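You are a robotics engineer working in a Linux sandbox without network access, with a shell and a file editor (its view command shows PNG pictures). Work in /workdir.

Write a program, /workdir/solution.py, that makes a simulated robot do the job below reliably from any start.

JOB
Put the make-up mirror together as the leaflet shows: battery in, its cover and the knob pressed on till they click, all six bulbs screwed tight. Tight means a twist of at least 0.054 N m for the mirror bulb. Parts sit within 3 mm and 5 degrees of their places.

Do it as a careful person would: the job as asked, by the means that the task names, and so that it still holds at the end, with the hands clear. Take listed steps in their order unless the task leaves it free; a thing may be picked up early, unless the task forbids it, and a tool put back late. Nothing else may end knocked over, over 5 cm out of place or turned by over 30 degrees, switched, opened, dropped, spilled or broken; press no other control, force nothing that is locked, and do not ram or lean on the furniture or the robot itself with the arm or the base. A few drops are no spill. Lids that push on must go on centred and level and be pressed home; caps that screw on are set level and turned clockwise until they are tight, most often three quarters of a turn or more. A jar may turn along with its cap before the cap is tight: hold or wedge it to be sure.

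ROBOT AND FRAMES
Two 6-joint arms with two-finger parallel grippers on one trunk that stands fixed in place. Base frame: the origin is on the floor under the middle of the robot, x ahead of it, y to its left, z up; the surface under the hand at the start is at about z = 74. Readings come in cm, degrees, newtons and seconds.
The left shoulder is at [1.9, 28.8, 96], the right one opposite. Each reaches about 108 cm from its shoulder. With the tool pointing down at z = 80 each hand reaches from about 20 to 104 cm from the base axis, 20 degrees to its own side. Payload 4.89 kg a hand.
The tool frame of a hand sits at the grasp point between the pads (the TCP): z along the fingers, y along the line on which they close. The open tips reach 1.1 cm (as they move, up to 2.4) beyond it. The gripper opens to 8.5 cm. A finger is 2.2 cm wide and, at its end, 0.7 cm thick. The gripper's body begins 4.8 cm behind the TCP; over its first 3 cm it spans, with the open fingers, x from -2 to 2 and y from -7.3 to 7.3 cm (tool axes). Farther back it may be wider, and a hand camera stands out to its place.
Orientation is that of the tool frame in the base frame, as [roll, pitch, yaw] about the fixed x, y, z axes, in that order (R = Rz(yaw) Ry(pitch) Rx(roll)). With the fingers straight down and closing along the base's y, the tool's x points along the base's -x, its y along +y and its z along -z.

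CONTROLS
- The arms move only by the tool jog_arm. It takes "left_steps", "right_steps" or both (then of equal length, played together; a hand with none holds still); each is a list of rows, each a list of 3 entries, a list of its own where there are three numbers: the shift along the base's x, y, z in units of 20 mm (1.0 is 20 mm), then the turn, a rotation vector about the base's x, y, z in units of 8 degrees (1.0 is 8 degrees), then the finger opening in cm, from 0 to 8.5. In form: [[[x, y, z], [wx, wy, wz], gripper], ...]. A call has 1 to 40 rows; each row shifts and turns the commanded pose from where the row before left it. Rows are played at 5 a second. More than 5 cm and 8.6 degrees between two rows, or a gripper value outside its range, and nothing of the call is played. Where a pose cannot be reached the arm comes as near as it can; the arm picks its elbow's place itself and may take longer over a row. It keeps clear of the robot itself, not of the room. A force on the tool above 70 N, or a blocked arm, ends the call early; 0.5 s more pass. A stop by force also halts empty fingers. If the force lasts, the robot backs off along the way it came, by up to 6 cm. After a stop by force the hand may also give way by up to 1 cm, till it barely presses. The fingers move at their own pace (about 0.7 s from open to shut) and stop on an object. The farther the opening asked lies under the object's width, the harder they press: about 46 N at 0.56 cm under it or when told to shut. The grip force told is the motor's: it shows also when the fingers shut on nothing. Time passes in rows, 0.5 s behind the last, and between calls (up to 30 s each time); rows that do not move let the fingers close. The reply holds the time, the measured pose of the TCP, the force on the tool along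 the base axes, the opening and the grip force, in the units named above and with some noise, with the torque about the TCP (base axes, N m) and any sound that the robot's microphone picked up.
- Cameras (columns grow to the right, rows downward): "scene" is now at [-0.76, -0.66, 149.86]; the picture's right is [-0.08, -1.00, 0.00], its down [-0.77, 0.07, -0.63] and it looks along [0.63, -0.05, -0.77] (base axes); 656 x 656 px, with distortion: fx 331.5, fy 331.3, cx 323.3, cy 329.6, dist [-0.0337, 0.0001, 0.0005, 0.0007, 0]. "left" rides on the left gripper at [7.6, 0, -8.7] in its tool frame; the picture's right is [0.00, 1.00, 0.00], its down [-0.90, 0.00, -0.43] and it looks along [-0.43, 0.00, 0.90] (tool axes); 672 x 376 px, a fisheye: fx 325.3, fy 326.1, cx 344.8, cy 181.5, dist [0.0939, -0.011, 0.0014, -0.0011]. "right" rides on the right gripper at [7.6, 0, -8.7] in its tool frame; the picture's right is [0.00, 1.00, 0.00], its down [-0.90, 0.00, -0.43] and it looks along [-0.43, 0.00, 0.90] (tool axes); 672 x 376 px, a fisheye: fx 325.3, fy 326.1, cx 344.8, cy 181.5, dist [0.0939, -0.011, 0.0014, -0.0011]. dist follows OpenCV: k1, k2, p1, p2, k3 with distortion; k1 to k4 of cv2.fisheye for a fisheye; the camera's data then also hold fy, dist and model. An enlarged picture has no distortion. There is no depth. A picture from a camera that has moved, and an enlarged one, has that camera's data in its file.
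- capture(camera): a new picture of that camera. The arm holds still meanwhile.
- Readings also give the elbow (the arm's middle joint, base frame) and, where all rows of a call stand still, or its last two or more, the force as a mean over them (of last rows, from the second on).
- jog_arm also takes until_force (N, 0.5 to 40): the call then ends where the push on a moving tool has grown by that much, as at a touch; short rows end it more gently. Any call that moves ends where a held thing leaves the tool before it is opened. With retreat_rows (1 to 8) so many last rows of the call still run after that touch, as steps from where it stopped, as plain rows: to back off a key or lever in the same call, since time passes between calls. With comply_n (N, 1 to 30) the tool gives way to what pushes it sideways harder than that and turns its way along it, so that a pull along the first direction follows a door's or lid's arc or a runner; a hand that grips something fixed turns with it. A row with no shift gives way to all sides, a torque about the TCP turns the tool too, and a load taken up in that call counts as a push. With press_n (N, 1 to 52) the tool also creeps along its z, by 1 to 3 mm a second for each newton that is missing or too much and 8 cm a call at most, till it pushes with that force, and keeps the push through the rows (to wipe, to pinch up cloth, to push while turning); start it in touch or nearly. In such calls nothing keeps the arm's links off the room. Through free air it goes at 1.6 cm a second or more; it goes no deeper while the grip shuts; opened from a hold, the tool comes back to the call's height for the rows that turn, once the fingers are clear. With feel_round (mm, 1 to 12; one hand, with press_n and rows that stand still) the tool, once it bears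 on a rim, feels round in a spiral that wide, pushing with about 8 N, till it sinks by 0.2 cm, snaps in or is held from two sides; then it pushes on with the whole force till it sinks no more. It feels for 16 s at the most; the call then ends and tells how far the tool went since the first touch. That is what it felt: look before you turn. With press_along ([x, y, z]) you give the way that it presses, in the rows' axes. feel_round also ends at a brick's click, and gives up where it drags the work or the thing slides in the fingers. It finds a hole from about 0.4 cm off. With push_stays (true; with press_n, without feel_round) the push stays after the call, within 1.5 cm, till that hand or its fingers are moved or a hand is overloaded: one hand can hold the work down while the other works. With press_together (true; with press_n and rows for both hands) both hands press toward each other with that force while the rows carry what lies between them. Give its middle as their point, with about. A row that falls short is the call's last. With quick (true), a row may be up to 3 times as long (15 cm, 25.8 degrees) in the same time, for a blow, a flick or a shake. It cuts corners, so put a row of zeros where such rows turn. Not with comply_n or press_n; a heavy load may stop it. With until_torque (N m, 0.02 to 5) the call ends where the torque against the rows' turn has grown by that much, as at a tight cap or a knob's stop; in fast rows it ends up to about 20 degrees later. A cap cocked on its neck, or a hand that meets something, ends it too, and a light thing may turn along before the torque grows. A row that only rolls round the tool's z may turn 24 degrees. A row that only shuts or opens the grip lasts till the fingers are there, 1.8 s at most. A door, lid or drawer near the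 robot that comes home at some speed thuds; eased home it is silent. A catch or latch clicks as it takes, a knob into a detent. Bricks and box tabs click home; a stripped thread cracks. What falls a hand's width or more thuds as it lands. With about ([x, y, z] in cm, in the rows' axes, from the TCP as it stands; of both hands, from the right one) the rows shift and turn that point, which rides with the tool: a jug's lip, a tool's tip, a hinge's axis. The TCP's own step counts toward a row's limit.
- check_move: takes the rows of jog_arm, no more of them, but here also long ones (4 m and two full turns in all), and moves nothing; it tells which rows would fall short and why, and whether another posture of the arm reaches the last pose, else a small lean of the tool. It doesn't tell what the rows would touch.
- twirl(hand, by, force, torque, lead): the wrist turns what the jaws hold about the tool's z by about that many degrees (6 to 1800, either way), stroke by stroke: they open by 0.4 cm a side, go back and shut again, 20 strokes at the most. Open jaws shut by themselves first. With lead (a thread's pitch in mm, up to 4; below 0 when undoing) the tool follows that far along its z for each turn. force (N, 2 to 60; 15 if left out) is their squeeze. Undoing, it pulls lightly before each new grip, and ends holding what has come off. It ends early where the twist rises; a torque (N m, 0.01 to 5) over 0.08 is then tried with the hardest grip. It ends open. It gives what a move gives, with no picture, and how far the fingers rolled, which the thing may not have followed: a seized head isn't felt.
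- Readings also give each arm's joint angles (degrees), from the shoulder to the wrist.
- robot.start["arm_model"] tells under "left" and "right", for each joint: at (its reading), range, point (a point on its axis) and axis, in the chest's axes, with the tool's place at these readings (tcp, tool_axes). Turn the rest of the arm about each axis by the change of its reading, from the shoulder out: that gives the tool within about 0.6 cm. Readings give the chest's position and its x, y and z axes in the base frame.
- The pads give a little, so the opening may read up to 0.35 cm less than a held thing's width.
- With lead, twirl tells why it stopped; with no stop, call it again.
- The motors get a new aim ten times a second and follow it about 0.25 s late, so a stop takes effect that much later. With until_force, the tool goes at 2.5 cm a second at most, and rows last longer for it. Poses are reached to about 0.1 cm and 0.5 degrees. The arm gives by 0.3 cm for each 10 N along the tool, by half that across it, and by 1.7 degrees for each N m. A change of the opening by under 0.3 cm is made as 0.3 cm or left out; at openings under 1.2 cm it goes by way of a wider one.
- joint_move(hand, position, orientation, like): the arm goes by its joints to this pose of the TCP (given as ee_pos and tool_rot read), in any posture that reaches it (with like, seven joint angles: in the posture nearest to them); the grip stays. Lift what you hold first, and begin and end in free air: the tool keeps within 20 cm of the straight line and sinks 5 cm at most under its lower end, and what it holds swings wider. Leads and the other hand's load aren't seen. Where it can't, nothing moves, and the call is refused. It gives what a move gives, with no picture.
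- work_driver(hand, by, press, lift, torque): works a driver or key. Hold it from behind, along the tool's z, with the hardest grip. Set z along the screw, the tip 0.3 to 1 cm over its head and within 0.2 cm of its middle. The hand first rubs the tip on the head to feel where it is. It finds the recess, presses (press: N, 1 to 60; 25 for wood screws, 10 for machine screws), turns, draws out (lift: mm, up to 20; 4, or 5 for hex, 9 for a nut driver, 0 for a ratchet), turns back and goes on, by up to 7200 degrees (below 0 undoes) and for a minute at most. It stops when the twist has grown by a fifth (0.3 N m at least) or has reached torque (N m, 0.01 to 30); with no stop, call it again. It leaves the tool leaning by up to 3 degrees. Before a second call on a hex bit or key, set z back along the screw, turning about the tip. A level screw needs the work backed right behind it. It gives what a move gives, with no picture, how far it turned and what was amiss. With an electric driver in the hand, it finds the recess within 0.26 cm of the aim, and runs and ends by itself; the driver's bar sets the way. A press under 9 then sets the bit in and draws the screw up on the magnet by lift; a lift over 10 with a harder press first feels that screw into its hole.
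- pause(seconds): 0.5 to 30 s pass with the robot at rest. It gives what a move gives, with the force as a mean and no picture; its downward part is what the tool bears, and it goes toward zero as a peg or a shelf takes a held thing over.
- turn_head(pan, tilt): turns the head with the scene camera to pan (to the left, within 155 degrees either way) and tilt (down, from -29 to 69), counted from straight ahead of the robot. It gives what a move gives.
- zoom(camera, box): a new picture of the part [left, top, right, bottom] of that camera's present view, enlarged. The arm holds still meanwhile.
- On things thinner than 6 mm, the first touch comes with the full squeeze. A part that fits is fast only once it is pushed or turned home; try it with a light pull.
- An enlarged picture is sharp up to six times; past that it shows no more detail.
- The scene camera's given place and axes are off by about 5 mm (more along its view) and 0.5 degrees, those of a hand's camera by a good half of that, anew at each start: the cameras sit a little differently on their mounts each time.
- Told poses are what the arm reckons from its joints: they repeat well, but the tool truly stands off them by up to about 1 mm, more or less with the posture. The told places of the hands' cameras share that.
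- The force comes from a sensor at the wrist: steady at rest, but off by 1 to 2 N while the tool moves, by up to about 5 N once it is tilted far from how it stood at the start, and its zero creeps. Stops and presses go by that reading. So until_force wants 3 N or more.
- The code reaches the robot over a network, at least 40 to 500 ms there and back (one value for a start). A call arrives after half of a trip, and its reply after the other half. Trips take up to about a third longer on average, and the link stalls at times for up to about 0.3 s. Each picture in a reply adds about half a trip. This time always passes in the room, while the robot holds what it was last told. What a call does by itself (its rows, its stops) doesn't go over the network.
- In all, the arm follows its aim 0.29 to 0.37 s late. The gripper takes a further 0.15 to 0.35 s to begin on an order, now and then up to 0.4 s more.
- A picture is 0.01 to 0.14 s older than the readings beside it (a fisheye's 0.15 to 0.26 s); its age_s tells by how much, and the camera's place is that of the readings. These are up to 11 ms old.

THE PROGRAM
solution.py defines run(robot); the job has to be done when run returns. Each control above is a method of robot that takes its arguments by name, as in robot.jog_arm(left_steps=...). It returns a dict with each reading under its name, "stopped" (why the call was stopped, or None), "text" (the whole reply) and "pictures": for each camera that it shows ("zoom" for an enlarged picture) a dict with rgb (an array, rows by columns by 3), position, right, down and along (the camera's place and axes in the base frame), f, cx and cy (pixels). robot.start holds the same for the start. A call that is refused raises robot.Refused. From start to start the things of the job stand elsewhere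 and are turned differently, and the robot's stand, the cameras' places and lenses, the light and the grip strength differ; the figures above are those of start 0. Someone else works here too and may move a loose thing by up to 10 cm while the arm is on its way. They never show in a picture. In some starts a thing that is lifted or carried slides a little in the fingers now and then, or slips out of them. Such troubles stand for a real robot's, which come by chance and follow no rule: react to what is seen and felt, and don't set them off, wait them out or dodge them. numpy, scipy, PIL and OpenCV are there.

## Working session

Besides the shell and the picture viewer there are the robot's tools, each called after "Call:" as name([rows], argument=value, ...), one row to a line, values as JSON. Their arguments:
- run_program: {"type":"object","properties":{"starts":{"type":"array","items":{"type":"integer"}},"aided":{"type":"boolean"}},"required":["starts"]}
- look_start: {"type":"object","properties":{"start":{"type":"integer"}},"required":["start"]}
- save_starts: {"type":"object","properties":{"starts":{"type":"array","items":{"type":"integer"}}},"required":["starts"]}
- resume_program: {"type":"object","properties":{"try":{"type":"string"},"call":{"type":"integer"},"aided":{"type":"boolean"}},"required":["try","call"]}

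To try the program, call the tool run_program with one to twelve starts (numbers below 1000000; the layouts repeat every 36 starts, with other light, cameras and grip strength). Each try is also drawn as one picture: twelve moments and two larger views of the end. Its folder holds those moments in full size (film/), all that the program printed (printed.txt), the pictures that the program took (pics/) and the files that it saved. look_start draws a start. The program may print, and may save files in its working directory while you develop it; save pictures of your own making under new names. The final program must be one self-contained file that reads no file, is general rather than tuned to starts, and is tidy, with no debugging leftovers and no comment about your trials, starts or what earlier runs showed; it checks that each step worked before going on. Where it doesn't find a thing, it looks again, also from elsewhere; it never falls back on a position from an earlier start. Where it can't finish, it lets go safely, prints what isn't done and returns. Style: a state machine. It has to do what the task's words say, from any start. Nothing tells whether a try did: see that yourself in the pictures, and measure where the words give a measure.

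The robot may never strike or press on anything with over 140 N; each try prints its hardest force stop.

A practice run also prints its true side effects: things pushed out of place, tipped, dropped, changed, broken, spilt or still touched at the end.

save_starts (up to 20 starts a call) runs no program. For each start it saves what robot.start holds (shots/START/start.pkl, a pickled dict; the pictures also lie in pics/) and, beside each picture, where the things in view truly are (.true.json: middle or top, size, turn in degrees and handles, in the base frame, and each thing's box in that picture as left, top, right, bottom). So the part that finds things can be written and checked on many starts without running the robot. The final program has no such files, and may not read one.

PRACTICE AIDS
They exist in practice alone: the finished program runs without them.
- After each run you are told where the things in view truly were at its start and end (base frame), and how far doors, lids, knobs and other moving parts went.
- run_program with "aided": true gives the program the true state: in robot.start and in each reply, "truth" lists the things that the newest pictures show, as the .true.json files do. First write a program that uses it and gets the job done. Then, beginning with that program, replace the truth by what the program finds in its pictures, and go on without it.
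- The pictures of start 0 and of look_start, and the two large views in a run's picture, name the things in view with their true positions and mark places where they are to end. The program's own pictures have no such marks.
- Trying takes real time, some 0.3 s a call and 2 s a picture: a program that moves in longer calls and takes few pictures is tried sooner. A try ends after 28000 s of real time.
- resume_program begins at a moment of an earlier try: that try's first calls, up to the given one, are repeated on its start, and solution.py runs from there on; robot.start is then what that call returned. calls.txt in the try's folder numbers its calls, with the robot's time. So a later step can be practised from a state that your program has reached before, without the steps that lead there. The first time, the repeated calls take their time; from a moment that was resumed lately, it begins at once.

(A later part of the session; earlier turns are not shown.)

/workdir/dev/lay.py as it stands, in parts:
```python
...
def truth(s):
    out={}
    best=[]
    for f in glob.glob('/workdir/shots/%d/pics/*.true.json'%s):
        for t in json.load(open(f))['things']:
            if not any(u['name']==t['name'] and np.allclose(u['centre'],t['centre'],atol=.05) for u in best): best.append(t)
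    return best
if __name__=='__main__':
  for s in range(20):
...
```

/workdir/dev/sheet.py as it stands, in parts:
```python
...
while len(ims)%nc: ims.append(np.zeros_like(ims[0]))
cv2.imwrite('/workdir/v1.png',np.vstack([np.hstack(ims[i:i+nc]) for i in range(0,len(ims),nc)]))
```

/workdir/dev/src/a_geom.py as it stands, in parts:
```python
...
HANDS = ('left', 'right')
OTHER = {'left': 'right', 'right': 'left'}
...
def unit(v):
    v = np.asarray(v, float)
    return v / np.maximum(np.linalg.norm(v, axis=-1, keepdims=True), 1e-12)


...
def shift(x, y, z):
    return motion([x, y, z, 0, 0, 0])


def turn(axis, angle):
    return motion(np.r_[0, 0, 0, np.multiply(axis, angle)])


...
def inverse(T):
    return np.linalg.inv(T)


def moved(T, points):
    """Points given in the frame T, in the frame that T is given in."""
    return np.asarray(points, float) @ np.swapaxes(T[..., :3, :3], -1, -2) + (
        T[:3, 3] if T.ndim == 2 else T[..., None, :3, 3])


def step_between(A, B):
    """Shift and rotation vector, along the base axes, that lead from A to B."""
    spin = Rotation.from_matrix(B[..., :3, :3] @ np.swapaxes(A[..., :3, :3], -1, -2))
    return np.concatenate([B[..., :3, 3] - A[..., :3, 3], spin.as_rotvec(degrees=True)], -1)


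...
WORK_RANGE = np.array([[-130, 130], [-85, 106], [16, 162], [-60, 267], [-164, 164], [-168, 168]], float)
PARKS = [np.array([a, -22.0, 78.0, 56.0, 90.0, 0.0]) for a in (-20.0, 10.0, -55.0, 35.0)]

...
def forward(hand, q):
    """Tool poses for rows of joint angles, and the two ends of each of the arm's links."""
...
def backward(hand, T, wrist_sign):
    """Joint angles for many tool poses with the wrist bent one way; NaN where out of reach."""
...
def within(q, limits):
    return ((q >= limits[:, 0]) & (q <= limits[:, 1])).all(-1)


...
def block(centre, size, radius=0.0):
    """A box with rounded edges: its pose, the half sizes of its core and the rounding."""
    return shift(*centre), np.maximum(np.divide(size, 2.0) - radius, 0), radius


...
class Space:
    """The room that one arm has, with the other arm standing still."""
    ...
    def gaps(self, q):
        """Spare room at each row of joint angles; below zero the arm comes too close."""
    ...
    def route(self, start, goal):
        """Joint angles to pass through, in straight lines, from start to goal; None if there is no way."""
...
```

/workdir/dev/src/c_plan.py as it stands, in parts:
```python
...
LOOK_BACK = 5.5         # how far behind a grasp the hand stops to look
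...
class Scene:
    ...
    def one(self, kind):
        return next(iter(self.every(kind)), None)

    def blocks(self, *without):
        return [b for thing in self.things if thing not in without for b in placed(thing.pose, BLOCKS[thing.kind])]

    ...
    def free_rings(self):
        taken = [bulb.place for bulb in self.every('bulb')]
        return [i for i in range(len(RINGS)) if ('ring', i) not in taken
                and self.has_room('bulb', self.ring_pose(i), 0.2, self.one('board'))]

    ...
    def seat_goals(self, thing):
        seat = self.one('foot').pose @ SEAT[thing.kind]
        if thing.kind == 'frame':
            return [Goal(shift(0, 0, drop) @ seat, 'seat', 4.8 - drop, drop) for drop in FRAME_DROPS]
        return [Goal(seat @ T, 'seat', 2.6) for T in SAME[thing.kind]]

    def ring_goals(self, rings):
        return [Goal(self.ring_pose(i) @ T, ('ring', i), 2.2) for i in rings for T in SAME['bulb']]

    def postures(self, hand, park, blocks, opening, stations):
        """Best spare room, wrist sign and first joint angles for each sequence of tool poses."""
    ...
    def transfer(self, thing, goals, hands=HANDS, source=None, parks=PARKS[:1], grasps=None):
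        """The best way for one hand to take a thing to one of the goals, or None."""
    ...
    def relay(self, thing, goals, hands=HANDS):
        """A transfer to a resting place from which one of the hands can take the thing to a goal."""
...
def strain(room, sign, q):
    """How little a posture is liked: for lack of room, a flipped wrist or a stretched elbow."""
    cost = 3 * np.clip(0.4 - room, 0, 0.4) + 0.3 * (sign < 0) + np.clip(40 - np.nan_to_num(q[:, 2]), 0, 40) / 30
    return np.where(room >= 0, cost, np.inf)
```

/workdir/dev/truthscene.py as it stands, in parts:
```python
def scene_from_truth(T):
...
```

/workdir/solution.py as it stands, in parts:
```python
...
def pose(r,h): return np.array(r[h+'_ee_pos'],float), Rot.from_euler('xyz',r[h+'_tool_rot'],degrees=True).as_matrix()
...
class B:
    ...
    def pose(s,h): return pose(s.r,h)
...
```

```bash
cd /workdir/dev/src && sed -i 's/PARKS = \[np.array(\[a, -22.0, 78.0, 56.0, 90.0, 0.0\]) for a in/PARKS = [np.array([a, -26.0, 84.0, 72.0, 90.0, a]) for a in/' a_geom.py && cat > e_arms.py <<'E'


# ---------------------------------------------------------------- driving the robot

class Setback(Exception):
    """A step did not go as planned; the job looks again and goes on from what it finds."""


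class Arms:
    """Moves, grips and pictures, with the robot's latest readings."""

    def __init__(self, robot):
        self.robot, self.now = robot, robot.start
        self.jaws = {hand: min(float(self.now[hand + '_opening']), 8.5) for hand in HANDS}
        self.mount_error = {hand: np.eye(4) for hand in HANDS}
        self.heard = ''

    def call(self, control, **arguments):
        try:
            reply = getattr(self.robot, control)(**arguments)
        except self.robot.Refused as refusal:
            raise Setback(f'{control} was refused: {refusal}') from refusal
        if 'left_ee_pos' in reply:
            self.now = reply
        self.heard += ''.join(line for line in reply['text'].splitlines() if 'heard' in line)
        return reply

    def tool(self, hand):
        T = shift(*self.now[hand + '_ee_pos'])
        T[:3, :3] = Rotation.from_euler('xyz', self.now[hand + '_tool_rot'], degrees=True).as_matrix()
        return T

    def joints(self, hand):
        return np.delete(np.array(self.now[hand + '_joint angles'], float), 2)

    def opening(self, hand):
        return float(self.now[hand + '_opening'])

    def force(self, hand):
        return np.array(self.now[hand + '_ft_force'], float)

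    def twist(self, hand):
        """Torque at the wrist about the tool's own axis."""
        return float(self.tool(hand)[:3, 2] @ self.now[hand + '_wrist_torque'])

    def play(self, hand, steps, rest=0, **options):
        """Plays steps (shift in cm, turn in degrees) and some still rows; tells why it stopped, if it did."""
        steps = np.vstack([np.reshape(steps, (-1, 6)), np.zeros((rest, 6))])
        rows = [[(step[:3] / 2).tolist(), (step[3:] / 8).tolist(), self.jaws[hand]] for step in steps]
        for first in range(0, len(rows), 40):
            stopped = self.call('jog_arm', **{hand + '_steps': rows[first:first + 40]}, **options)['stopped']
            if stopped:
                return stopped
        return None

    def line(self, hand, target, pace=2.0, rest=0, **options):
        """Goes straight to a pose, `pace` cm a row."""
        step = step_between(self.tool(hand), target)
        rows = int(max(np.linalg.norm(step[:3]) / pace, np.linalg.norm(step[3:]) / 7.0)) + 1
        return self.play(hand, [step / rows] * rows, rest, **options)

    def settle(self, hand, target, tolerance=0.05):
        """Goes to a pose in free air and takes out what error remains."""
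        for _ in range(4):
            step = step_between(self.tool(hand), target)
            if np.linalg.norm(step[:3]) < tolerance and np.linalg.norm(step[3:]) < 0.6:
                return
            if np.linalg.norm(step[:3]) < 0.3 and np.linalg.norm(step[3:]) < 1.5:
                stopped = self.play(hand, step * [0.8, 0.8, 0.8, 0.5, 0.5, 0.5], 1)
            else:
                stopped = self.line(hand, target, 1.2, 1)
            if stopped:
                raise Setback(f'the {hand} hand was stopped: {stopped}')

    def follow(self, hand, route, pace=1.0):
        """Follows straight lines between joint angles."""
        dense = np.vstack([np.linspace(a, b, int(np.abs(b - a).max() * 3) + 2) for a, b in zip(route, route[1:])])
        poses = forward(hand, dense)[0]
        steps = step_between(poses[:-1], poses[1:])
        effort = np.r_[0, np.cumsum(np.maximum(np.linalg.norm(steps[:, :3], axis=1) / 4.0,
                                               np.linalg.norm(steps[:, 3:], axis=1) / 7.5) / pace)]
        # The first and the last rows are shorter, to start and stop softly.
        rows = int(effort[-1]) + 3
        length = np.minimum(np.minimum(np.arange(rows) + 1, rows - np.arange(rows)) / 3, 1)
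        marks = np.searchsorted(effort, np.cumsum(length) / length.sum() * effort[-1] - 1e-9)
        poses = poses[np.minimum(marks, len(poses) - 1)]
        stopped = self.play(hand, step_between(np.concatenate([[self.tool(hand)], poses[:-1]]), poses), 1)
        if stopped:
            raise Setback(f'the {hand} hand was stopped on its way: {stopped}')

    def grip(self, hand, opening):
        self.jaws[hand] = float(opening)
        self.play(hand, [], 4)

    def picture(self, hand):
        return View(self.call('capture', camera=hand)['pictures'][hand], hand, self.tool(hand),
                    self.opening(hand), self.mount_error[hand])

    def enlarged(self, hand, box):
        return View(self.call('zoom', camera=hand, box=box)['pictures']['zoom'], hand, self.tool(hand),
                    self.opening(hand), self.mount_error[hand])
E
cat > /workdir/dev/collect.py <<'E'
import pickle
class View:
    def __init__(s,p,hand,tool,opening,err): s.d=dict(p,hand=hand,tool=tool,opening=opening)
CAMERA=np.eye(4); CAMERA[:3,3]=[7.6,0,-8.7]; _a=unit([-.43,0,.903]); CAMERA[:3,:3]=np.c_[Y,np.cross(_a,Y),_a]
def run(robot):
    A=Arms(robot); log=[]; truth=list(robot.start['truth'])
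    def keep(v,tag):
        v.d['tag']=tag; v.d['truth']=A.now.get('truth'); log.append(v.d)
        for t in A.now.get('truth') or []:
            for u in list(truth):
                if u['name']==t['name'] and (t['name']!='mirror bulb' or np.linalg.norm(np.subtract(u['centre'],t['centre']))<2): truth.remove(u)
            truth.append(t)
    def go(hand,q,blocks,opening=8.5):
        r=Space(hand,blocks,A.joints(OTHER[hand]),opening).route(A.joints(hand),q)
        if r is None: print('no route'); return False
        A.follow(hand,r); e=np.abs(A.joints(hand)-q).max()
        if e>1.5: print('joint err',hand,A.joints(hand),q,A.now['text'][-300:])
        return True
    try:
      for h in HANDS:
        T=A.tool(h); A.line(h,shift(0,0,max(0,110-T[2,3]))@T,4)
      for h in HANDS: go(h,PARKS[0],[block((90,0,52),(140,300,100))])
      for h in HANDS: keep(A.picture(h),'park')
      sc=scene_from_truth(truth); board=sc.one('board').pose
      def look(hand,tools,tag,box=None):
        room,sign,q=sc.postures(hand,PARKS[0],sc.blocks(),8.5,tools[:,None])
        cost=strain(room-1,sign,q)+np.nan_to_num(np.abs(q-A.joints(hand))).sum(1)/400+np.arange(len(q))*.02
        k=np.argmin(cost)
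        if not np.isfinite(cost[k]): return False
        go(hand,q[k],sc.blocks()); keep(A.picture(hand),tag)
        if box: keep(A.enlarged(hand,box),tag+' zoom')
        return True
      def cams(p,dist,els,azs):
        out=[]
        for el in els:
            for az in azs:
                R=board@turn(Z,az)@turn(X,180-(90-el)); C=np.eye(4); C[:3,:3]=R[:3,:3]; C[:3,3]=moved(board,p)-dist*R[:3,2]
                out.append(C@inverse(CAMERA))
        return np.array(out)
      h='left'
      look(h,cams((-12,0,0),42,(85,72,60),(0,180)),'kit')
      look(h,cams((5,-2,0),40,(85,72,60),(0,180)),'surveyL')
      look(h,cams((30,3,0),40,(85,72,60),(0,180)),'surveyR')
      for h in HANDS:
        for spot in ((0,-3),(8,-3),(15,-2),(23,-2),(30,-4)):
            T=board@shift(*spot,14)@turn(X,180)
            q=backward(h,T,1.0)[0]; qs=np.array([np.r_[q[:5],r] for r in (-120,0,120)])
            if not np.isnan(q).any() and within(qs,WORK_RANGE).all() and Space(h,sc.blocks(),PARKS[0],8.5).gaps(qs).min()>1:
                for q in qs: go(h,q,sc.blocks()); keep(A.picture(h),'cal')
                break
        else: print('no cal',h)
        if h=='right': look(h,cams((30,3,0),40,(85,72,60),(0,180,90,270)),'surveyR')
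        go(h,PARKS[0],sc.blocks())
      sc=scene_from_truth(truth); last=None
      for th in sc.things[2:3]+sc.things[4:]:
        goals=sc.ring_goals(sc.free_rings()) if th.kind=='bulb' else sc.seat_goals(th)
        t=sc.transfer(th,goals) or sc.relay(th,goals)
        if t is None: print('none',th.kind); continue
        if last and last!=t.hand: go(last,PARKS[0],sc.blocks())
        last=t.hand; A.jaws[last]=8.5
        T=th.pose@t.grasp.tool@shift(0,0,-LOOK_BACK)
        if go(t.hand,backward(t.hand,T,t.pick_sign)[0],sc.blocks(),8.5):
            keep(A.enlarged(t.hand,[205,60,485,340]),'pre '+th.kind); log[-1]['pose']=th.pose
    finally:
        pickle.dump(dict(log=log,truth=truth),open('data.pkl','wb')); print('clock',A.now['clock'],len(log))
E
cd /workdir && cat dev/src/a_geom.py dev/src/b_kit.py dev/src/c_plan.py dev/src/e_arms.py dev/truthscene.py dev/collect.py > solution.py
```

```text
(no output)
```

Call:
run_program(starts=[0,13], aided=true)

```text
start 0: the program ran to its end; ended at 143 s after 51 calls; force stops 0; side effects: none; picture: runs/009_start0/film.png
truly, at the start (base frame, cm): mirror battery middle [73.4, 12.6, 75.8], turned -20.0 degrees; mirror frame middle [93.7, 23.0, 78.7], turned -135.0 degrees; battery cover middle [54.2, -5.1, 76.0], turned 63.0 degrees; dimmer knob middle [55.9, 8.2, 75.3], turned -31.0 degrees; mirror bulb middle [65.7, -3.1, 76.5], turned 74.0 degrees; mirror bulb middle [43.4, -13.9, 75.7], turned 101.0 degrees; mirror bulb middle [64.8, -18.2, 76.5], turned 159.0 degrees; mirror bulb middle [79.9, -11.0, 76.5], turned -134.0 degrees; mirror bulb middle [70.7, -28.5, 75.5], turned -7.0 degrees; mirror bulb middle [51.7, -28.6, 75.5], turned -32.0 degrees; mirror parts board middle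 [77.4, 6.0, 76.0], turned -135.0 degrees; mirror foot middle [79.6, 2.5, 77.4], turned -135.0 degrees; mirror leaflet middle [101.0, -12.6, 87.3], turned -133.0 degrees
truly, at the end (base frame, cm): mirror battery middle [73.4, 12.6, 75.8], turned -20.0 degrees; mirror frame middle [93.7, 23.0, 78.7], turned -135.0 degrees; battery cover middle [54.2, -5.1, 76.0], turned 63.0 degrees; dimmer knob middle [55.9, 8.2, 75.3], turned -31.0 degrees; mirror bulb middle [65.7, -3.1, 76.5], turned 74.0 degrees; mirror bulb middle [43.4, -13.9, 75.7], turned 101.0 degrees; mirror bulb middle [64.8, -18.2, 76.5], turned 159.0 degrees; mirror bulb middle [79.9, -11.0, 76.5], turned -134.0 degrees; mirror bulb middle [70.7, -28.5, 75.5], turned -7.0 degrees; mirror bulb middle [51.7, -28.6, 75.5], turned -32.0 degrees
joint err left [  3.9  73.   15.4  72.8 103.  140.7] [  3.90753527  72.2861026   16.93183869  73.87865838 102.99121639
 140.66440404] right_joint angles: [-19.8, -26.0, 0.0, 84.1, 72.1, 90.3, -20.0]
right_elbow: [-11.3, -35.0, 134.2]
left joints allow a turn about the tool's z of: [310.0, -30.0]
chest position: [-0.02, -0.01, 96.01]
chest axes: [[1.0, 0.0, 0.0001], [0.0, 1.0, 0.0], [-0.0001, 0.0, 1.0]]
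head pan, tilt: [-4.8, 50.6]
clock 142.9 22

start 13: the program ran to its end; ended at 148 s after 51 calls; force stops 0; side effects: none; picture: runs/009_start13/film.png
truly, at the start (base frame, cm): mirror battery middle [38.4, 42.4, 75.8], turned -18.0 degrees; mirror frame middle [45.0, 82.5, 78.7], turned -90.0 degrees; battery cover middle [33.0, 34.2, 76.0], turned -15.0 degrees; dimmer knob middle [29.7, 63.2, 75.6], turned -103.0 degrees; mirror bulb middle [36.8, 55.7, 76.5], turned -39.0 degrees; mirror bulb middle [38.1, 23.5, 76.5], turned 27.0 degrees; mirror bulb middle [63.4, 29.3, 75.7], turned 163.0 degrees; mirror bulb middle [62.5, 36.3, 75.7], turned -24.0 degrees; mirror bulb middle [59.3, 19.3, 75.5], turned -91.0 degrees; mirror bulb middle [48.2, 11.3, 75.5], turned 179.0 degrees; mirror foot middle [49.5, 58.0, 77.4], turned -90.0 degrees; mirror parts board middle [45.5, 59.0, 76.0], turned -90.0 degrees; mirror leaflet middle [74.9, 68.9, 87.3], turned -90.0 degrees
truly, at the end (base frame, cm): mirror battery middle [38.4, 42.4, 75.8], turned -18.0 degrees; mirror frame middle [45.0, 82.5, 78.7], turned -90.0 degrees; battery cover middle [33.0, 34.2, 76.0], turned -15.0 degrees; dimmer knob middle [29.7, 63.2, 75.6], turned -103.0 degrees; mirror bulb middle [36.8, 55.7, 76.5], turned -39.0 degrees; mirror bulb middle [38.1, 23.5, 76.5], turned 27.0 degrees; mirror bulb middle [63.4, 29.3, 75.7], turned 163.0 degrees; mirror bulb middle [62.5, 36.3, 75.7], turned -24.0 degrees; mirror bulb middle [59.3, 19.3, 75.5], turned -91.0 degrees; mirror bulb middle [48.2, 11.3, 75.5], turned 179.0 degrees; mirror foot middle [49.5, 58.0, 77.4], turned -90.0 degrees
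clock 147.1 22
```

```bash
cd /workdir && cat > dev/sh.py <<'E'
import sys,pickle,cv2,numpy as np
def tile(ims,nc,out='/workdir/v1.png'):
    H=max(i.shape[0] for i in ims); W=max(i.shape[1] for i in ims); o=[]
    for a in ims:
        b=np.zeros((H,W,3),np.uint8); b[:a.shape[0],:a.shape[1]]=a; o.append(b)
    while len(o)%nc: o.append(np.zeros_like(o[0]))
    cv2.imwrite(out,np.vstack([np.hstack(o[i:i+nc]) for i in range(0,len(o),nc)]))
def small(rgb,S,label=''):
    a=np.ascontiguousarray(rgb[:,:,::-1]); k=S/max(a.shape[:2]); a=cv2.resize(a,None,fx=k,fy=k,interpolation=cv2.INTER_AREA)
    cv2.putText(a,label,(4,16),0,.5,(0,255,255),1); return a
if __name__=='__main__':
    ims=[]
    for r in sys.argv[1].split(','):
        L=pickle.load(open('runs/%s/data.pkl'%r,'rb'))['log']
        ims+=[small(p['rgb'],int(sys.argv[4]),'%d %s'%(i,p['tag'])) for i,p in enumerate(L) if eval(sys.argv[2],dict(i=i,tag=p['tag']))]
    tile(ims,int(sys.argv[3]))
E
python3 dev/sh.py 009_start0 "i<12" 3 600
```

```text
(no output)
```

View /workdir/v1.png

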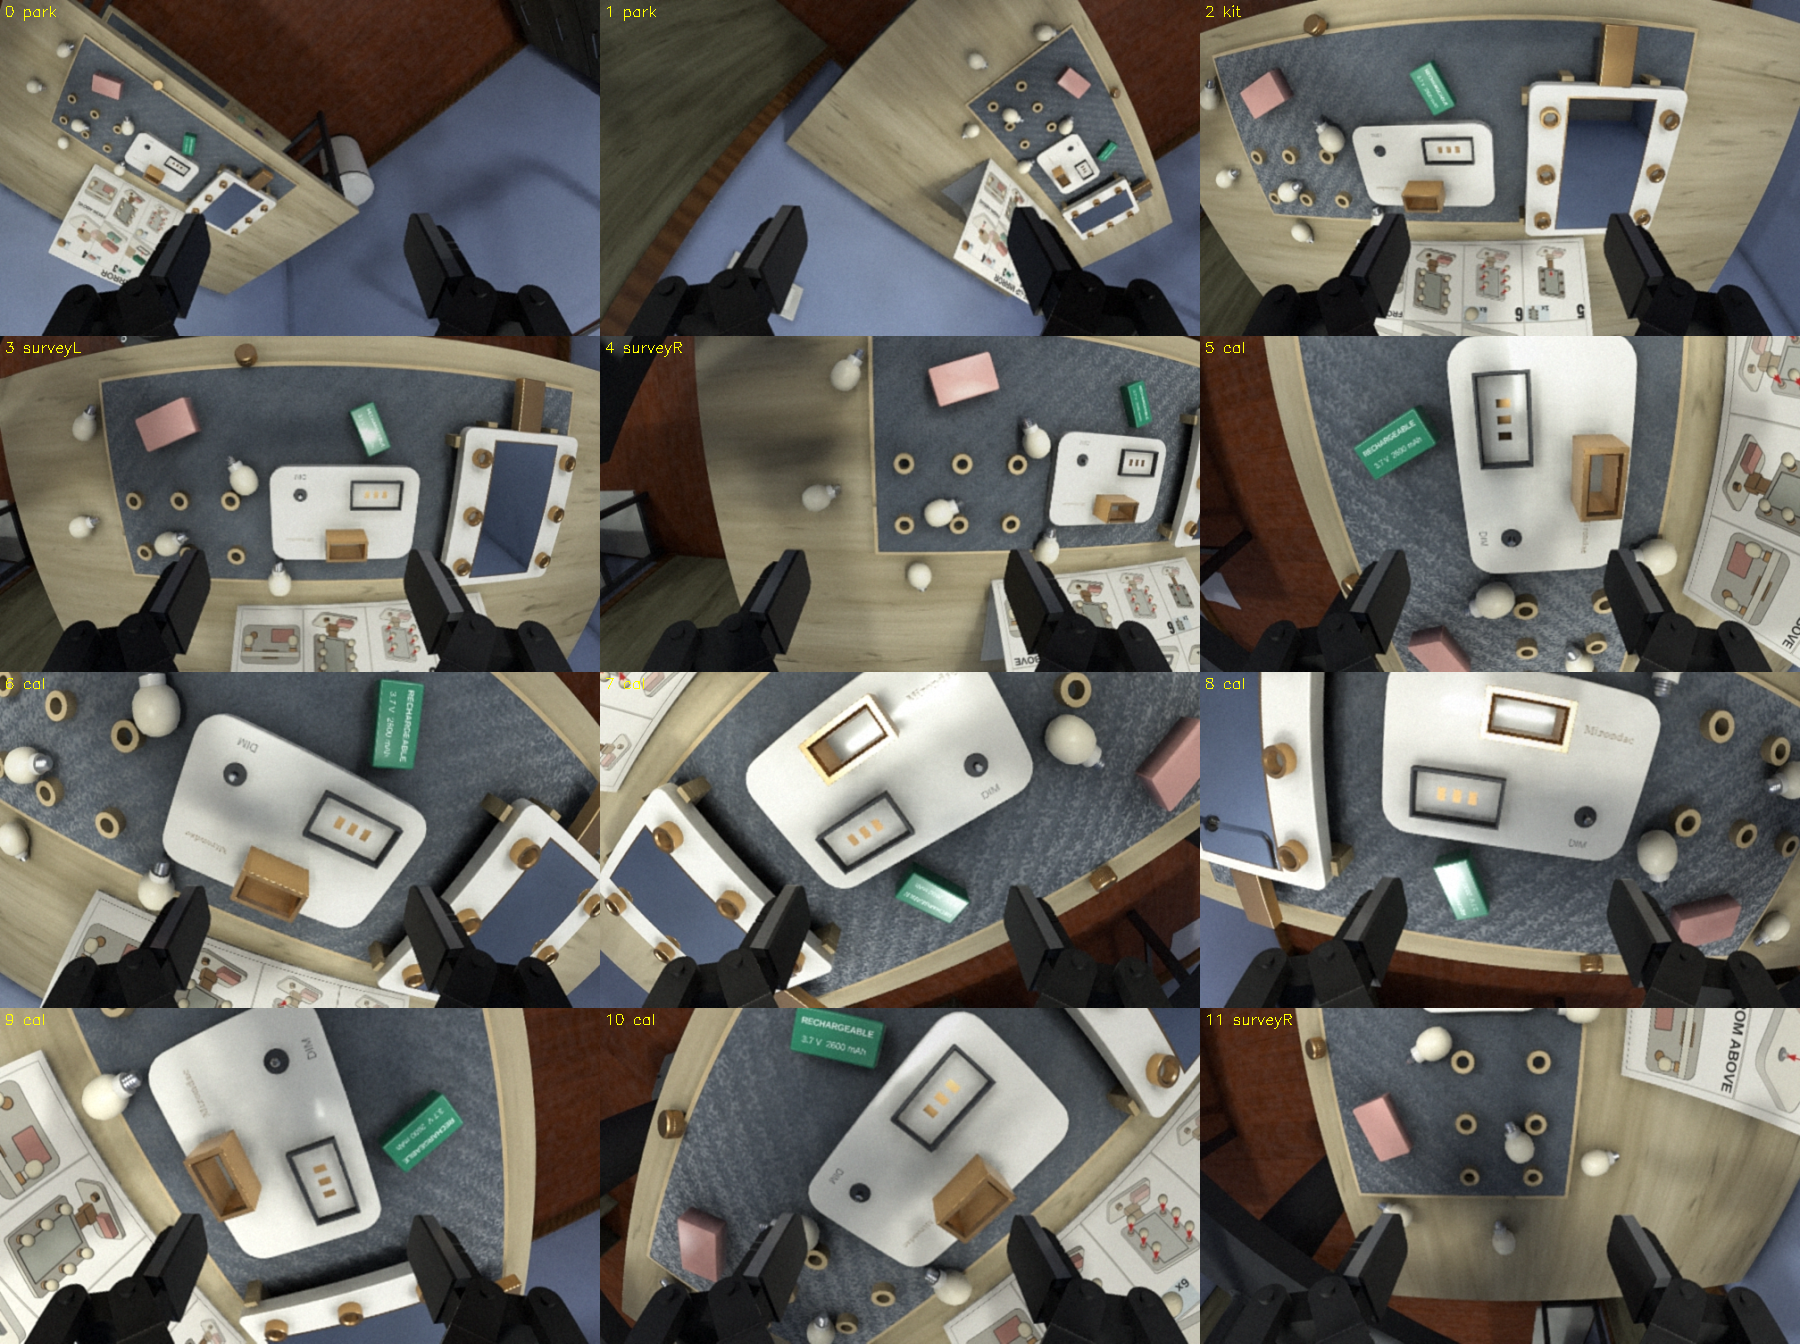

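```bash
cd /workdir && sed -i 's/\[a, -26.0, 84.0, 72.0, 90.0, a\]/[a, -24.0, 82.0, 64.0, 90.0, a]/' dev/src/a_geom.py && sed -i "s/if e>1.5: print('joint err',hand,A.joints(hand),q,A.now\['text'\]\[-300:\])/if e>3: print('joint err',hand,A.joints(hand),q.round(1))/" dev/collect.py && cat dev/src/a_geom.py dev/src/b_kit.py dev/src/c_plan.py dev/src/e_arms.py dev/truthscene.py dev/collect.py > solution.py
```

```text
(no output)
```

Call:
run_program(starts=[1,2,3,4,5,6,9,11,12,16], aided=true)

```text
start 1: the program ran to its end; ended at 128 s after 47 calls; force stops 0; side effects: none; picture: runs/010_start1/film.png
truly, at the start (base frame, cm): mirror battery middle [84.8, 27.1, 75.8], turned -138.0 degrees; mirror frame middle [104.3, 33.6, 78.7], turned -135.0 degrees; battery cover middle [57.6, 5.6, 76.0], turned 140.0 degrees; dimmer knob middle [79.8, 21.4, 75.6], turned 164.0 degrees; mirror bulb middle [75.5, 8.2, 76.5], turned 101.0 degrees; mirror bulb middle [69.9, -1.9, 76.5], turned 23.0 degrees; mirror bulb middle [65.8, -4.6, 76.5], turned -54.0 degrees; mirror bulb middle [86.5, -6.5, 76.5], turned -89.0 degrees; mirror bulb middle [59.6, -11.3, 75.7], turned -82.0 degrees; mirror bulb middle [73.1, -16.3, 76.5], turned 143.0 degrees; mirror parts board middle [88.0, 16.6, 76.0], turned -135.0 degrees; mirror foot middle [90.2, 13.1, 77.4], turned -135.0 degrees
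truly, at the end (base frame, cm): mirror battery middle [84.8, 27.1, 75.8], turned -138.0 degrees; mirror frame middle [104.3, 33.6, 78.7], turned -135.0 degrees; battery cover middle [57.6, 5.6, 76.0], turned 140.0 degrees; dimmer knob middle [79.8, 21.4, 75.6], turned 164.0 degrees; mirror bulb middle [75.5, 8.2, 76.5], turned 101.0 degrees; mirror bulb middle [69.9, -1.9, 76.5], turned 23.0 degrees; mirror bulb middle [65.8, -4.6, 76.5], turned -54.0 degrees; mirror bulb middle [86.5, -6.5, 76.5], turned -89.0 degrees; mirror bulb middle [59.6, -11.3, 75.7], turned -82.0 degrees; mirror bulb middle [73.1, -16.3, 76.5], turned 143.0 degrees; mirror foot middle [90.2, 13.1, 77.4], turned -135.0 degrees; mirror parts board middle [88.0, 16.6, 76.0], turned -135.0 degrees; mirror leaflet middle [115.7, 2.0, 87.3], turned -134.0 degrees
none frame
none bulb
clock 127.7 20

start 2: the program ran to its end; ended at 141 s after 52 calls; force stops 0; side effects: none; picture: runs/010_start2/film.png
truly, at the start (base frame, cm): mirror battery middle [31.9, 1.5, 75.8], turned -114.0 degrees; mirror frame middle [45.0, 37.5, 78.7], turned -90.0 degrees; battery cover middle [40.5, -13.5, 76.0], turned -105.0 degrees; dimmer knob middle [32.7, 10.8, 75.6], turned -179.0 degrees; mirror bulb middle [33.1, -10.0, 76.5], turned -108.0 degrees; mirror bulb middle [36.9, -21.5, 76.5], turned 30.0 degrees; mirror bulb middle [52.9, -12.0, 76.5], turned -7.0 degrees; mirror bulb middle [60.7, 4.2, 76.5], turned -62.0 degrees; mirror bulb middle [58.8, -12.0, 76.5], turned 113.0 degrees; mirror bulb middle [60.0, -20.5, 76.5], turned -106.0 degrees; mirror foot middle [49.5, 13.0, 77.4], turned -90.0 degrees; mirror leaflet middle [75.8, 13.5, 87.3], turned -91.0 degrees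; mirror parts board middle [45.5, 14.0, 76.0], turned -90.0 degrees
truly, at the end (base frame, cm): mirror battery middle [31.9, 1.5, 75.8], turned -114.0 degrees; mirror frame middle [45.0, 37.5, 78.7], turned -90.0 degrees; battery cover middle [40.5, -13.5, 76.0], turned -105.0 degrees; dimmer knob middle [32.7, 10.8, 75.6], turned -179.0 degrees; mirror bulb middle [33.1, -10.0, 76.5], turned -108.0 degrees; mirror bulb middle [52.9, -12.0, 76.5], turned -7.0 degrees; mirror bulb middle [60.7, 4.2, 76.5], turned -62.0 degrees; mirror bulb middle [58.8, -12.0, 76.5], turned 113.0 degrees; mirror bulb middle [60.0, -20.5, 76.5], turned -106.0 degrees; mirror foot middle [49.5, 13.0, 77.4], turned -90.0 degrees; mirror parts board middle [45.5, 14.0, 76.0], turned -90.0 degrees; mirror leaflet middle [75.8, 13.5, 87.3], turned -91.0 degrees
clock 140.9 22

start 3: the program ran to its end; ended at 135 s after 52 calls; force stops 0; side effects: none; picture: runs/010_start3/film.png
truly, at the start (base frame, cm): mirror battery middle [70.9, 25.9, 75.8], turned 101.0 degrees; mirror frame middle [97.2, 40.6, 78.7], turned -135.0 degrees; battery cover middle [74.6, -22.8, 75.2], turned 129.0 degrees; dimmer knob middle [77.9, 30.8, 75.6], turned 89.0 degrees; mirror bulb middle [67.9, 12.5, 76.6], turned 153.0 degrees; mirror bulb middle [84.8, -13.8, 75.7], turned -42.0 degrees; mirror bulb middle [56.5, -4.0, 75.7], turned 171.0 degrees; mirror bulb middle [96.1, 19.7, 76.5], turned 80.0 degrees; mirror bulb middle [56.9, 12.4, 76.5], turned 32.0 degrees; mirror bulb middle [55.1, 3.3, 76.5], turned 140.0 degrees; mirror parts board middle [81.0, 23.7, 76.0], turned -135.0 degrees; mirror foot middle [83.1, 20.1, 77.4], turned -135.0 degrees
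truly, at the end (base frame, cm): mirror battery middle [70.9, 25.9, 75.8], turned 101.0 degrees; mirror frame middle [97.2, 40.6, 78.7], turned -135.0 degrees; battery cover middle [74.6, -22.8, 75.2], turned 129.0 degrees; dimmer knob middle [77.9, 30.8, 75.6], turned 89.0 degrees; mirror bulb middle [67.9, 12.5, 76.6], turned 153.0 degrees; mirror bulb middle [84.8, -13.8, 75.7], turned -42.0 degrees; mirror bulb middle [56.5, -4.0, 75.7], turned 171.0 degrees; mirror bulb middle [96.1, 19.7, 76.5], turned 80.0 degrees; mirror bulb middle [56.9, 12.4, 76.5], turned 32.0 degrees; mirror bulb middle [55.1, 3.3, 76.5], turned 140.0 degrees; mirror foot middle [83.1, 20.1, 77.4], turned -135.0 degrees; mirror parts board middle [81.0, 23.7, 76.0], turned -135.0 degrees; mirror leaflet middle [102.2, 2.5, 87.3], turned -135.0 degrees
clock 134.7 22

start 4: the program ran to its end; ended at 132 s after 52 calls; force stops 0; side effects: none; picture: runs/010_start4/film.png
truly, at the start (base frame, cm): mirror battery middle [73.6, 24.2, 75.8], turned 80.0 degrees; mirror frame middle [97.2, 33.6, 78.7], turned -135.0 degrees; battery cover middle [57.1, 6.5, 76.0], turned 147.0 degrees; dimmer knob middle [58.9, 18.3, 75.3], turned 143.0 degrees; mirror bulb middle [68.3, 1.6, 76.6], turned 180.0 degrees; mirror bulb middle [49.4, -6.0, 75.7], turned 32.0 degrees; mirror bulb middle [73.9, -11.2, 76.3], turned -106.0 degrees; mirror bulb middle [75.8, 0.8, 76.5], turned 55.0 degrees; mirror bulb middle [59.6, -15.4, 75.7], turned -51.0 degrees; mirror bulb middle [54.7, -10.8, 75.7], turned -57.0 degrees; mirror parts board middle [81.0, 16.6, 76.0], turned -135.0 degrees; mirror foot middle [83.1, 13.1, 77.4], turned -135.0 degrees
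truly, at the end (base frame, cm): mirror battery middle [73.6, 24.2, 75.8], turned 80.0 degrees; mirror frame middle [97.2, 33.6, 78.7], turned -135.0 degrees; battery cover middle [57.1, 6.5, 76.0], turned 147.0 degrees; dimmer knob middle [58.9, 18.3, 75.3], turned 143.0 degrees; mirror bulb middle [68.3, 1.6, 76.6], turned 180.0 degrees; mirror bulb middle [49.4, -6.0, 75.7], turned 32.0 degrees; mirror bulb middle [73.9, -11.2, 76.3], turned -106.0 degrees; mirror bulb middle [75.8, 0.8, 76.5], turned 55.0 degrees; mirror bulb middle [59.6, -15.4, 75.7], turned -51.0 degrees; mirror bulb middle [54.7, -10.8, 75.7], turned -57.0 degrees; mirror foot middle [83.1, 13.1, 77.4], turned -135.0 degrees
clock 131.8 22

start 5: the program ran to its end; ended at 149 s after 50 calls; force stops 0; side effects: none; picture: runs/010_start5/film.png
truly, at the start (base frame, cm): mirror battery middle [54.9, 6.7, 75.7], turned 102.0 degrees; mirror frame middle [97.2, 26.5, 78.7], turned -135.0 degrees; battery cover middle [65.4, -8.6, 76.0], turned -47.0 degrees; dimmer knob middle [76.4, 22.3, 75.6], turned -92.0 degrees; mirror bulb middle [60.4, 2.9, 76.5], turned 105.0 degrees; mirror bulb middle [52.6, -15.4, 75.7], turned -45.0 degrees; mirror bulb middle [40.6, -10.8, 75.5], turned -9.0 degrees; mirror bulb middle [90.2, -8.5, 75.7], turned -56.0 degrees; mirror bulb middle [72.7, -23.9, 75.7], turned 16.0 degrees; mirror bulb middle [62.2, -23.9, 75.7], turned -53.0 degrees; mirror parts board middle [81.0, 9.5, 76.0], turned -135.0 degrees; mirror foot middle [83.1, 6.0, 77.4], turned -135.0 degrees; mirror leaflet middle [102.2, -12.2, 87.3], turned -136.0 degrees
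truly, at the end (base frame, cm): mirror battery middle [54.9, 6.7, 75.7], turned 102.0 degrees; mirror frame middle [97.2, 26.5, 78.7], turned -135.0 degrees; battery cover middle [65.4, -8.6, 76.0], turned -47.0 degrees; dimmer knob middle [76.4, 22.3, 75.6], turned -92.0 degrees; mirror bulb middle [60.4, 2.9, 76.5], turned 105.0 degrees; mirror bulb middle [52.6, -15.4, 75.7], turned -45.0 degrees; mirror bulb middle [40.6, -10.8, 75.5], turned -9.0 degrees; mirror bulb middle [90.2, -8.5, 75.7], turned -56.0 degrees; mirror bulb middle [72.7, -23.9, 75.7], turned 16.0 degrees; mirror bulb middle [62.2, -23.9, 75.7], turned -53.0 degrees; mirror foot middle [83.1, 6.0, 77.4], turned -135.0 degrees
none bulb
clock 148.2 21

start 6: the program ran to its end; ended at 136 s after 47 calls; force stops 0; side effects: none; picture: runs/010_start6/film.png
truly, at the start (base frame, cm): mirror battery middle [32.5, 4.6, 75.8], turned -80.0 degrees; mirror frame middle [40.0, 42.5, 78.7], turned -90.0 degrees; battery cover middle [26.4, -8.4, 76.0], turned -177.0 degrees; dimmer knob middle [29.9, 36.4, 75.6], turned -20.0 degrees; mirror bulb middle [26.7, 10.0, 76.5], turned 62.0 degrees; mirror bulb middle [48.6, -5.8, 76.5], turned -7.0 degrees; mirror bulb middle [39.8, -6.0, 76.5], turned 27.0 degrees; mirror bulb middle [53.5, 3.5, 76.5], turned -13.0 degrees; mirror bulb middle [30.7, -25.9, 75.7], turned 46.0 degrees; mirror bulb middle [58.2, -17.0, 75.7], turned 56.0 degrees; mirror leaflet middle [68.6, 13.4, 87.3], turned -88.0 degrees; mirror foot middle [44.5, 18.0, 77.4], turned -90.0 degrees; mirror parts board middle [40.5, 19.0, 76.0], turned -90.0 degrees
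truly, at the end (base frame, cm): mirror battery middle [32.5, 4.6, 75.8], turned -80.0 degrees; mirror frame middle [40.0, 42.5, 78.7], turned -90.0 degrees; battery cover middle [26.4, -8.4, 76.0], turned -177.0 degrees; dimmer knob middle [29.9, 36.4, 75.6], turned -20.0 degrees; mirror bulb middle [26.7, 10.0, 76.5], turned 62.0 degrees; mirror bulb middle [48.6, -5.8, 76.5], turned -7.0 degrees; mirror bulb middle [39.8, -6.0, 76.5], turned 27.0 degrees; mirror bulb middle [53.5, 3.5, 76.5], turned -13.0 degrees; mirror bulb middle [30.7, -25.9, 75.7], turned 46.0 degrees; mirror bulb middle [58.2, -17.0, 75.7], turned 56.0 degrees; mirror leaflet middle [68.6, 13.4, 87.3], turned -88.0 degrees; mirror foot middle [44.5, 18.0, 77.4], turned -90.0 degrees
none bulb
clock 134.9 21

start 9: the program ran to its end; ended at 144 s after 53 calls; force stops 0; side effects: none; picture: runs/010_start9/film.png
truly, at the start (base frame, cm): mirror battery middle [39.1, 19.9, 75.8], turned 152.0 degrees; mirror frame middle [50.0, 42.5, 78.7], turned -90.0 degrees; battery cover middle [69.1, -17.0, 75.7], turned -47.0 degrees; dimmer knob middle [45.4, -1.9, 75.6], turned -100.0 degrees; mirror bulb middle [46.1, 3.5, 76.5], turned -41.0 degrees; mirror bulb middle [49.9, -17.9, 75.7], turned 7.0 degrees; mirror bulb middle [56.4, -19.4, 75.7], turned 95.0 degrees; mirror bulb middle [64.3, 27.0, 76.5], turned -106.0 degrees; mirror bulb middle [74.9, -12.0, 75.7], turned 138.0 degrees; mirror bulb middle [36.7, -23.0, 75.7], turned 32.0 degrees; mirror foot middle [54.5, 18.0, 77.4], turned -90.0 degrees; mirror parts board middle [50.5, 19.0, 76.0], turned -90.0 degrees; mirror leaflet middle [79.5, 23.4, 87.3], turned -90.0 degrees
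truly, at the end (base frame, cm): mirror battery middle [39.1, 19.9, 75.8], turned 152.0 degrees; mirror frame middle [50.0, 42.5, 78.7], turned -90.0 degrees; battery cover middle [69.1, -17.0, 75.7], turned -47.0 degrees; dimmer knob middle [45.4, -1.9, 75.6], turned -100.0 degrees; mirror bulb middle [46.1, 3.5, 76.5], turned -41.0 degrees; mirror bulb middle [49.9, -17.9, 75.7], turned 7.0 degrees; mirror bulb middle [56.4, -19.4, 75.7], turned 95.0 degrees; mirror bulb middle [64.3, 27.0, 76.5], turned -106.0 degrees; mirror bulb middle [36.7, -23.0, 75.7], turned 32.0 degrees
clock 144.2 22

start 11: the program ran to its end; ended at 150 s after 49 calls; force stops 0; side effects: none; picture: runs/010_start11/film.png
truly, at the start (base frame, cm): mirror battery middle [35.5, 55.6, 75.8], turned -134.0 degrees; mirror frame middle [50.0, 77.5, 78.7], turned -90.0 degrees; battery cover middle [38.3, 17.2, 75.9], turned -28.0 degrees; dimmer knob middle [43.6, 52.4, 75.6], turned -132.0 degrees; mirror bulb middle [46.8, 36.6, 76.5], turned 14.0 degrees; mirror bulb middle [46.6, 19.7, 76.5], turned -92.0 degrees; mirror bulb middle [56.5, 22.4, 76.5], turned 141.0 degrees; mirror bulb middle [65.0, 47.7, 76.5], turned -39.0 degrees; mirror bulb middle [56.0, 28.3, 76.5], turned -72.0 degrees; mirror bulb middle [44.0, 27.0, 76.5], turned -108.0 degrees; mirror foot middle [54.5, 53.0, 77.4], turned -90.0 degrees; mirror parts board middle [50.5, 54.0, 76.0], turned -90.0 degrees
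truly, at the end (base frame, cm): mirror battery middle [35.5, 55.6, 75.8], turned -134.0 degrees; mirror frame middle [50.0, 77.5, 78.7], turned -90.0 degrees; battery cover middle [38.3, 17.2, 75.9], turned -28.0 degrees; dimmer knob middle [43.6, 52.4, 75.6], turned -132.0 degrees; mirror bulb middle [43.3, 45.4, 76.3], turned -113.0 degrees; mirror bulb middle [46.6, 19.7, 76.5], turned -92.0 degrees; mirror bulb middle [56.5, 22.4, 76.5], turned 141.0 degrees; mirror bulb middle [65.0, 47.7, 76.5], turned -39.0 degrees; mirror bulb middle [56.0, 28.3, 76.5], turned -72.0 degrees; mirror bulb middle [44.0, 27.0, 76.5], turned -108.0 degrees; mirror foot middle [54.5, 53.0, 77.4], turned -90.0 degrees; mirror parts board middle [50.5, 54.0, 76.0], turned -90.0 degrees
none bulb
clock 149.5 21

start 12: the program ran to its end; ended at 140 s after 52 calls; force stops 0; side effects: none; picture: runs/010_start12/film.png
truly, at the start (base frame, cm): mirror battery middle [60.7, 2.2, 75.8], turned 91.0 degrees; mirror frame middle [97.2, 26.5, 78.7], turned -135.0 degrees; battery cover middle [56.6, -6.2, 76.0], turned 168.0 degrees; dimmer knob middle [50.6, 2.7, 75.4], turned -179.0 degrees; mirror bulb middle [69.2, 8.6, 76.5], turned -85.0 degrees; mirror bulb middle [43.7, -19.1, 75.7], turned 20.0 degrees; mirror bulb middle [62.9, -11.6, 76.5], turned -84.0 degrees; mirror bulb middle [87.4, -10.4, 75.7], turned -8.0 degrees; mirror bulb middle [71.4, -14.9, 77.8], turned -135.0 degrees; mirror bulb middle [59.0, -29.0, 75.5], turned 103.0 degrees; mirror parts board middle [81.0, 9.5, 76.0], turned -135.0 degrees; mirror foot middle [83.1, 6.0, 77.4], turned -135.0 degrees
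truly, at the end (base frame, cm): mirror battery middle [60.7, 2.2, 75.8], turned 91.0 degrees; mirror frame middle [97.2, 26.5, 78.7], turned -135.0 degrees; battery cover middle [56.6, -6.2, 76.0], turned 168.0 degrees; dimmer knob middle [50.6, 2.7, 75.4], turned -179.0 degrees; mirror bulb middle [69.2, 8.6, 76.5], turned -85.0 degrees; mirror bulb middle [43.7, -19.1, 75.7], turned 20.0 degrees; mirror bulb middle [62.9, -11.6, 76.5], turned -84.0 degrees; mirror bulb middle [87.4, -10.4, 75.7], turned -8.0 degrees; mirror bulb middle [71.4, -14.9, 77.8], turned -135.0 degrees; mirror bulb middle [59.0, -29.0, 75.5], turned 103.0 degrees; mirror foot middle [83.1, 6.0, 77.4], turned -135.0 degrees; mirror leaflet middle [102.2, -11.7, 87.3], turned -135.0 degrees; mirror parts board middle [81.0, 9.5, 76.0], turned -135.0 degrees
none bulb
clock 139.7 21

start 16: the program ran to its end; ended at 155 s after 52 calls; force stops 0; side effects: none; picture: runs/010_start16/film.png
truly, at the start (base frame, cm): mirror battery middle [75.2, 22.0, 75.8], turned 131.0 degrees; mirror frame middle [93.7, 23.0, 78.7], turned -135.0 degrees; battery cover middle [70.8, -27.0, 75.7], turned 32.0 degrees; dimmer knob middle [59.7, -4.7, 75.6], turned 106.0 degrees; mirror bulb middle [56.5, -0.7, 76.5], turned 19.0 degrees; mirror bulb middle [49.9, -4.5, 76.5], turned -163.0 degrees; mirror bulb middle [53.6, -22.3, 75.7], turned -41.0 degrees; mirror bulb middle [76.9, -19.8, 75.8], turned -32.0 degrees; mirror bulb middle [66.3, -21.5, 76.5], turned 29.0 degrees; mirror bulb middle [51.1, -10.5, 76.5], turned 119.0 degrees; mirror parts board middle [77.4, 6.0, 76.0], turned -135.0 degrees; mirror leaflet middle [98.6, -15.2, 87.3], turned -135.0 degrees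; mirror foot middle [79.6, 2.5, 77.4], turned -135.0 degrees
truly, at the end (base frame, cm): mirror battery middle [75.2, 22.0, 75.8], turned 131.0 degrees; mirror frame middle [93.7, 23.0, 78.7], turned -135.0 degrees; battery cover middle [70.8, -27.0, 75.7], turned 32.0 degrees; dimmer knob middle [59.7, -4.7, 75.6], turned 106.0 degrees; mirror bulb middle [56.5, -0.7, 76.5], turned 19.0 degrees; mirror bulb middle [49.9, -4.5, 76.5], turned -163.0 degrees; mirror bulb middle [53.6, -22.3, 75.7], turned -41.0 degrees; mirror bulb middle [76.9, -19.8, 75.8], turned -32.0 degrees; mirror bulb middle [66.3, -21.5, 76.5], turned 29.0 degrees; mirror bulb middle [51.1, -10.5, 76.5], turned 119.0 degrees; mirror foot middle [79.6, 2.5, 77.4], turned -135.0 degrees; mirror parts board middle [77.4, 6.0, 76.0], turned -135.0 degrees
none bulb
clock 154.9 21
```

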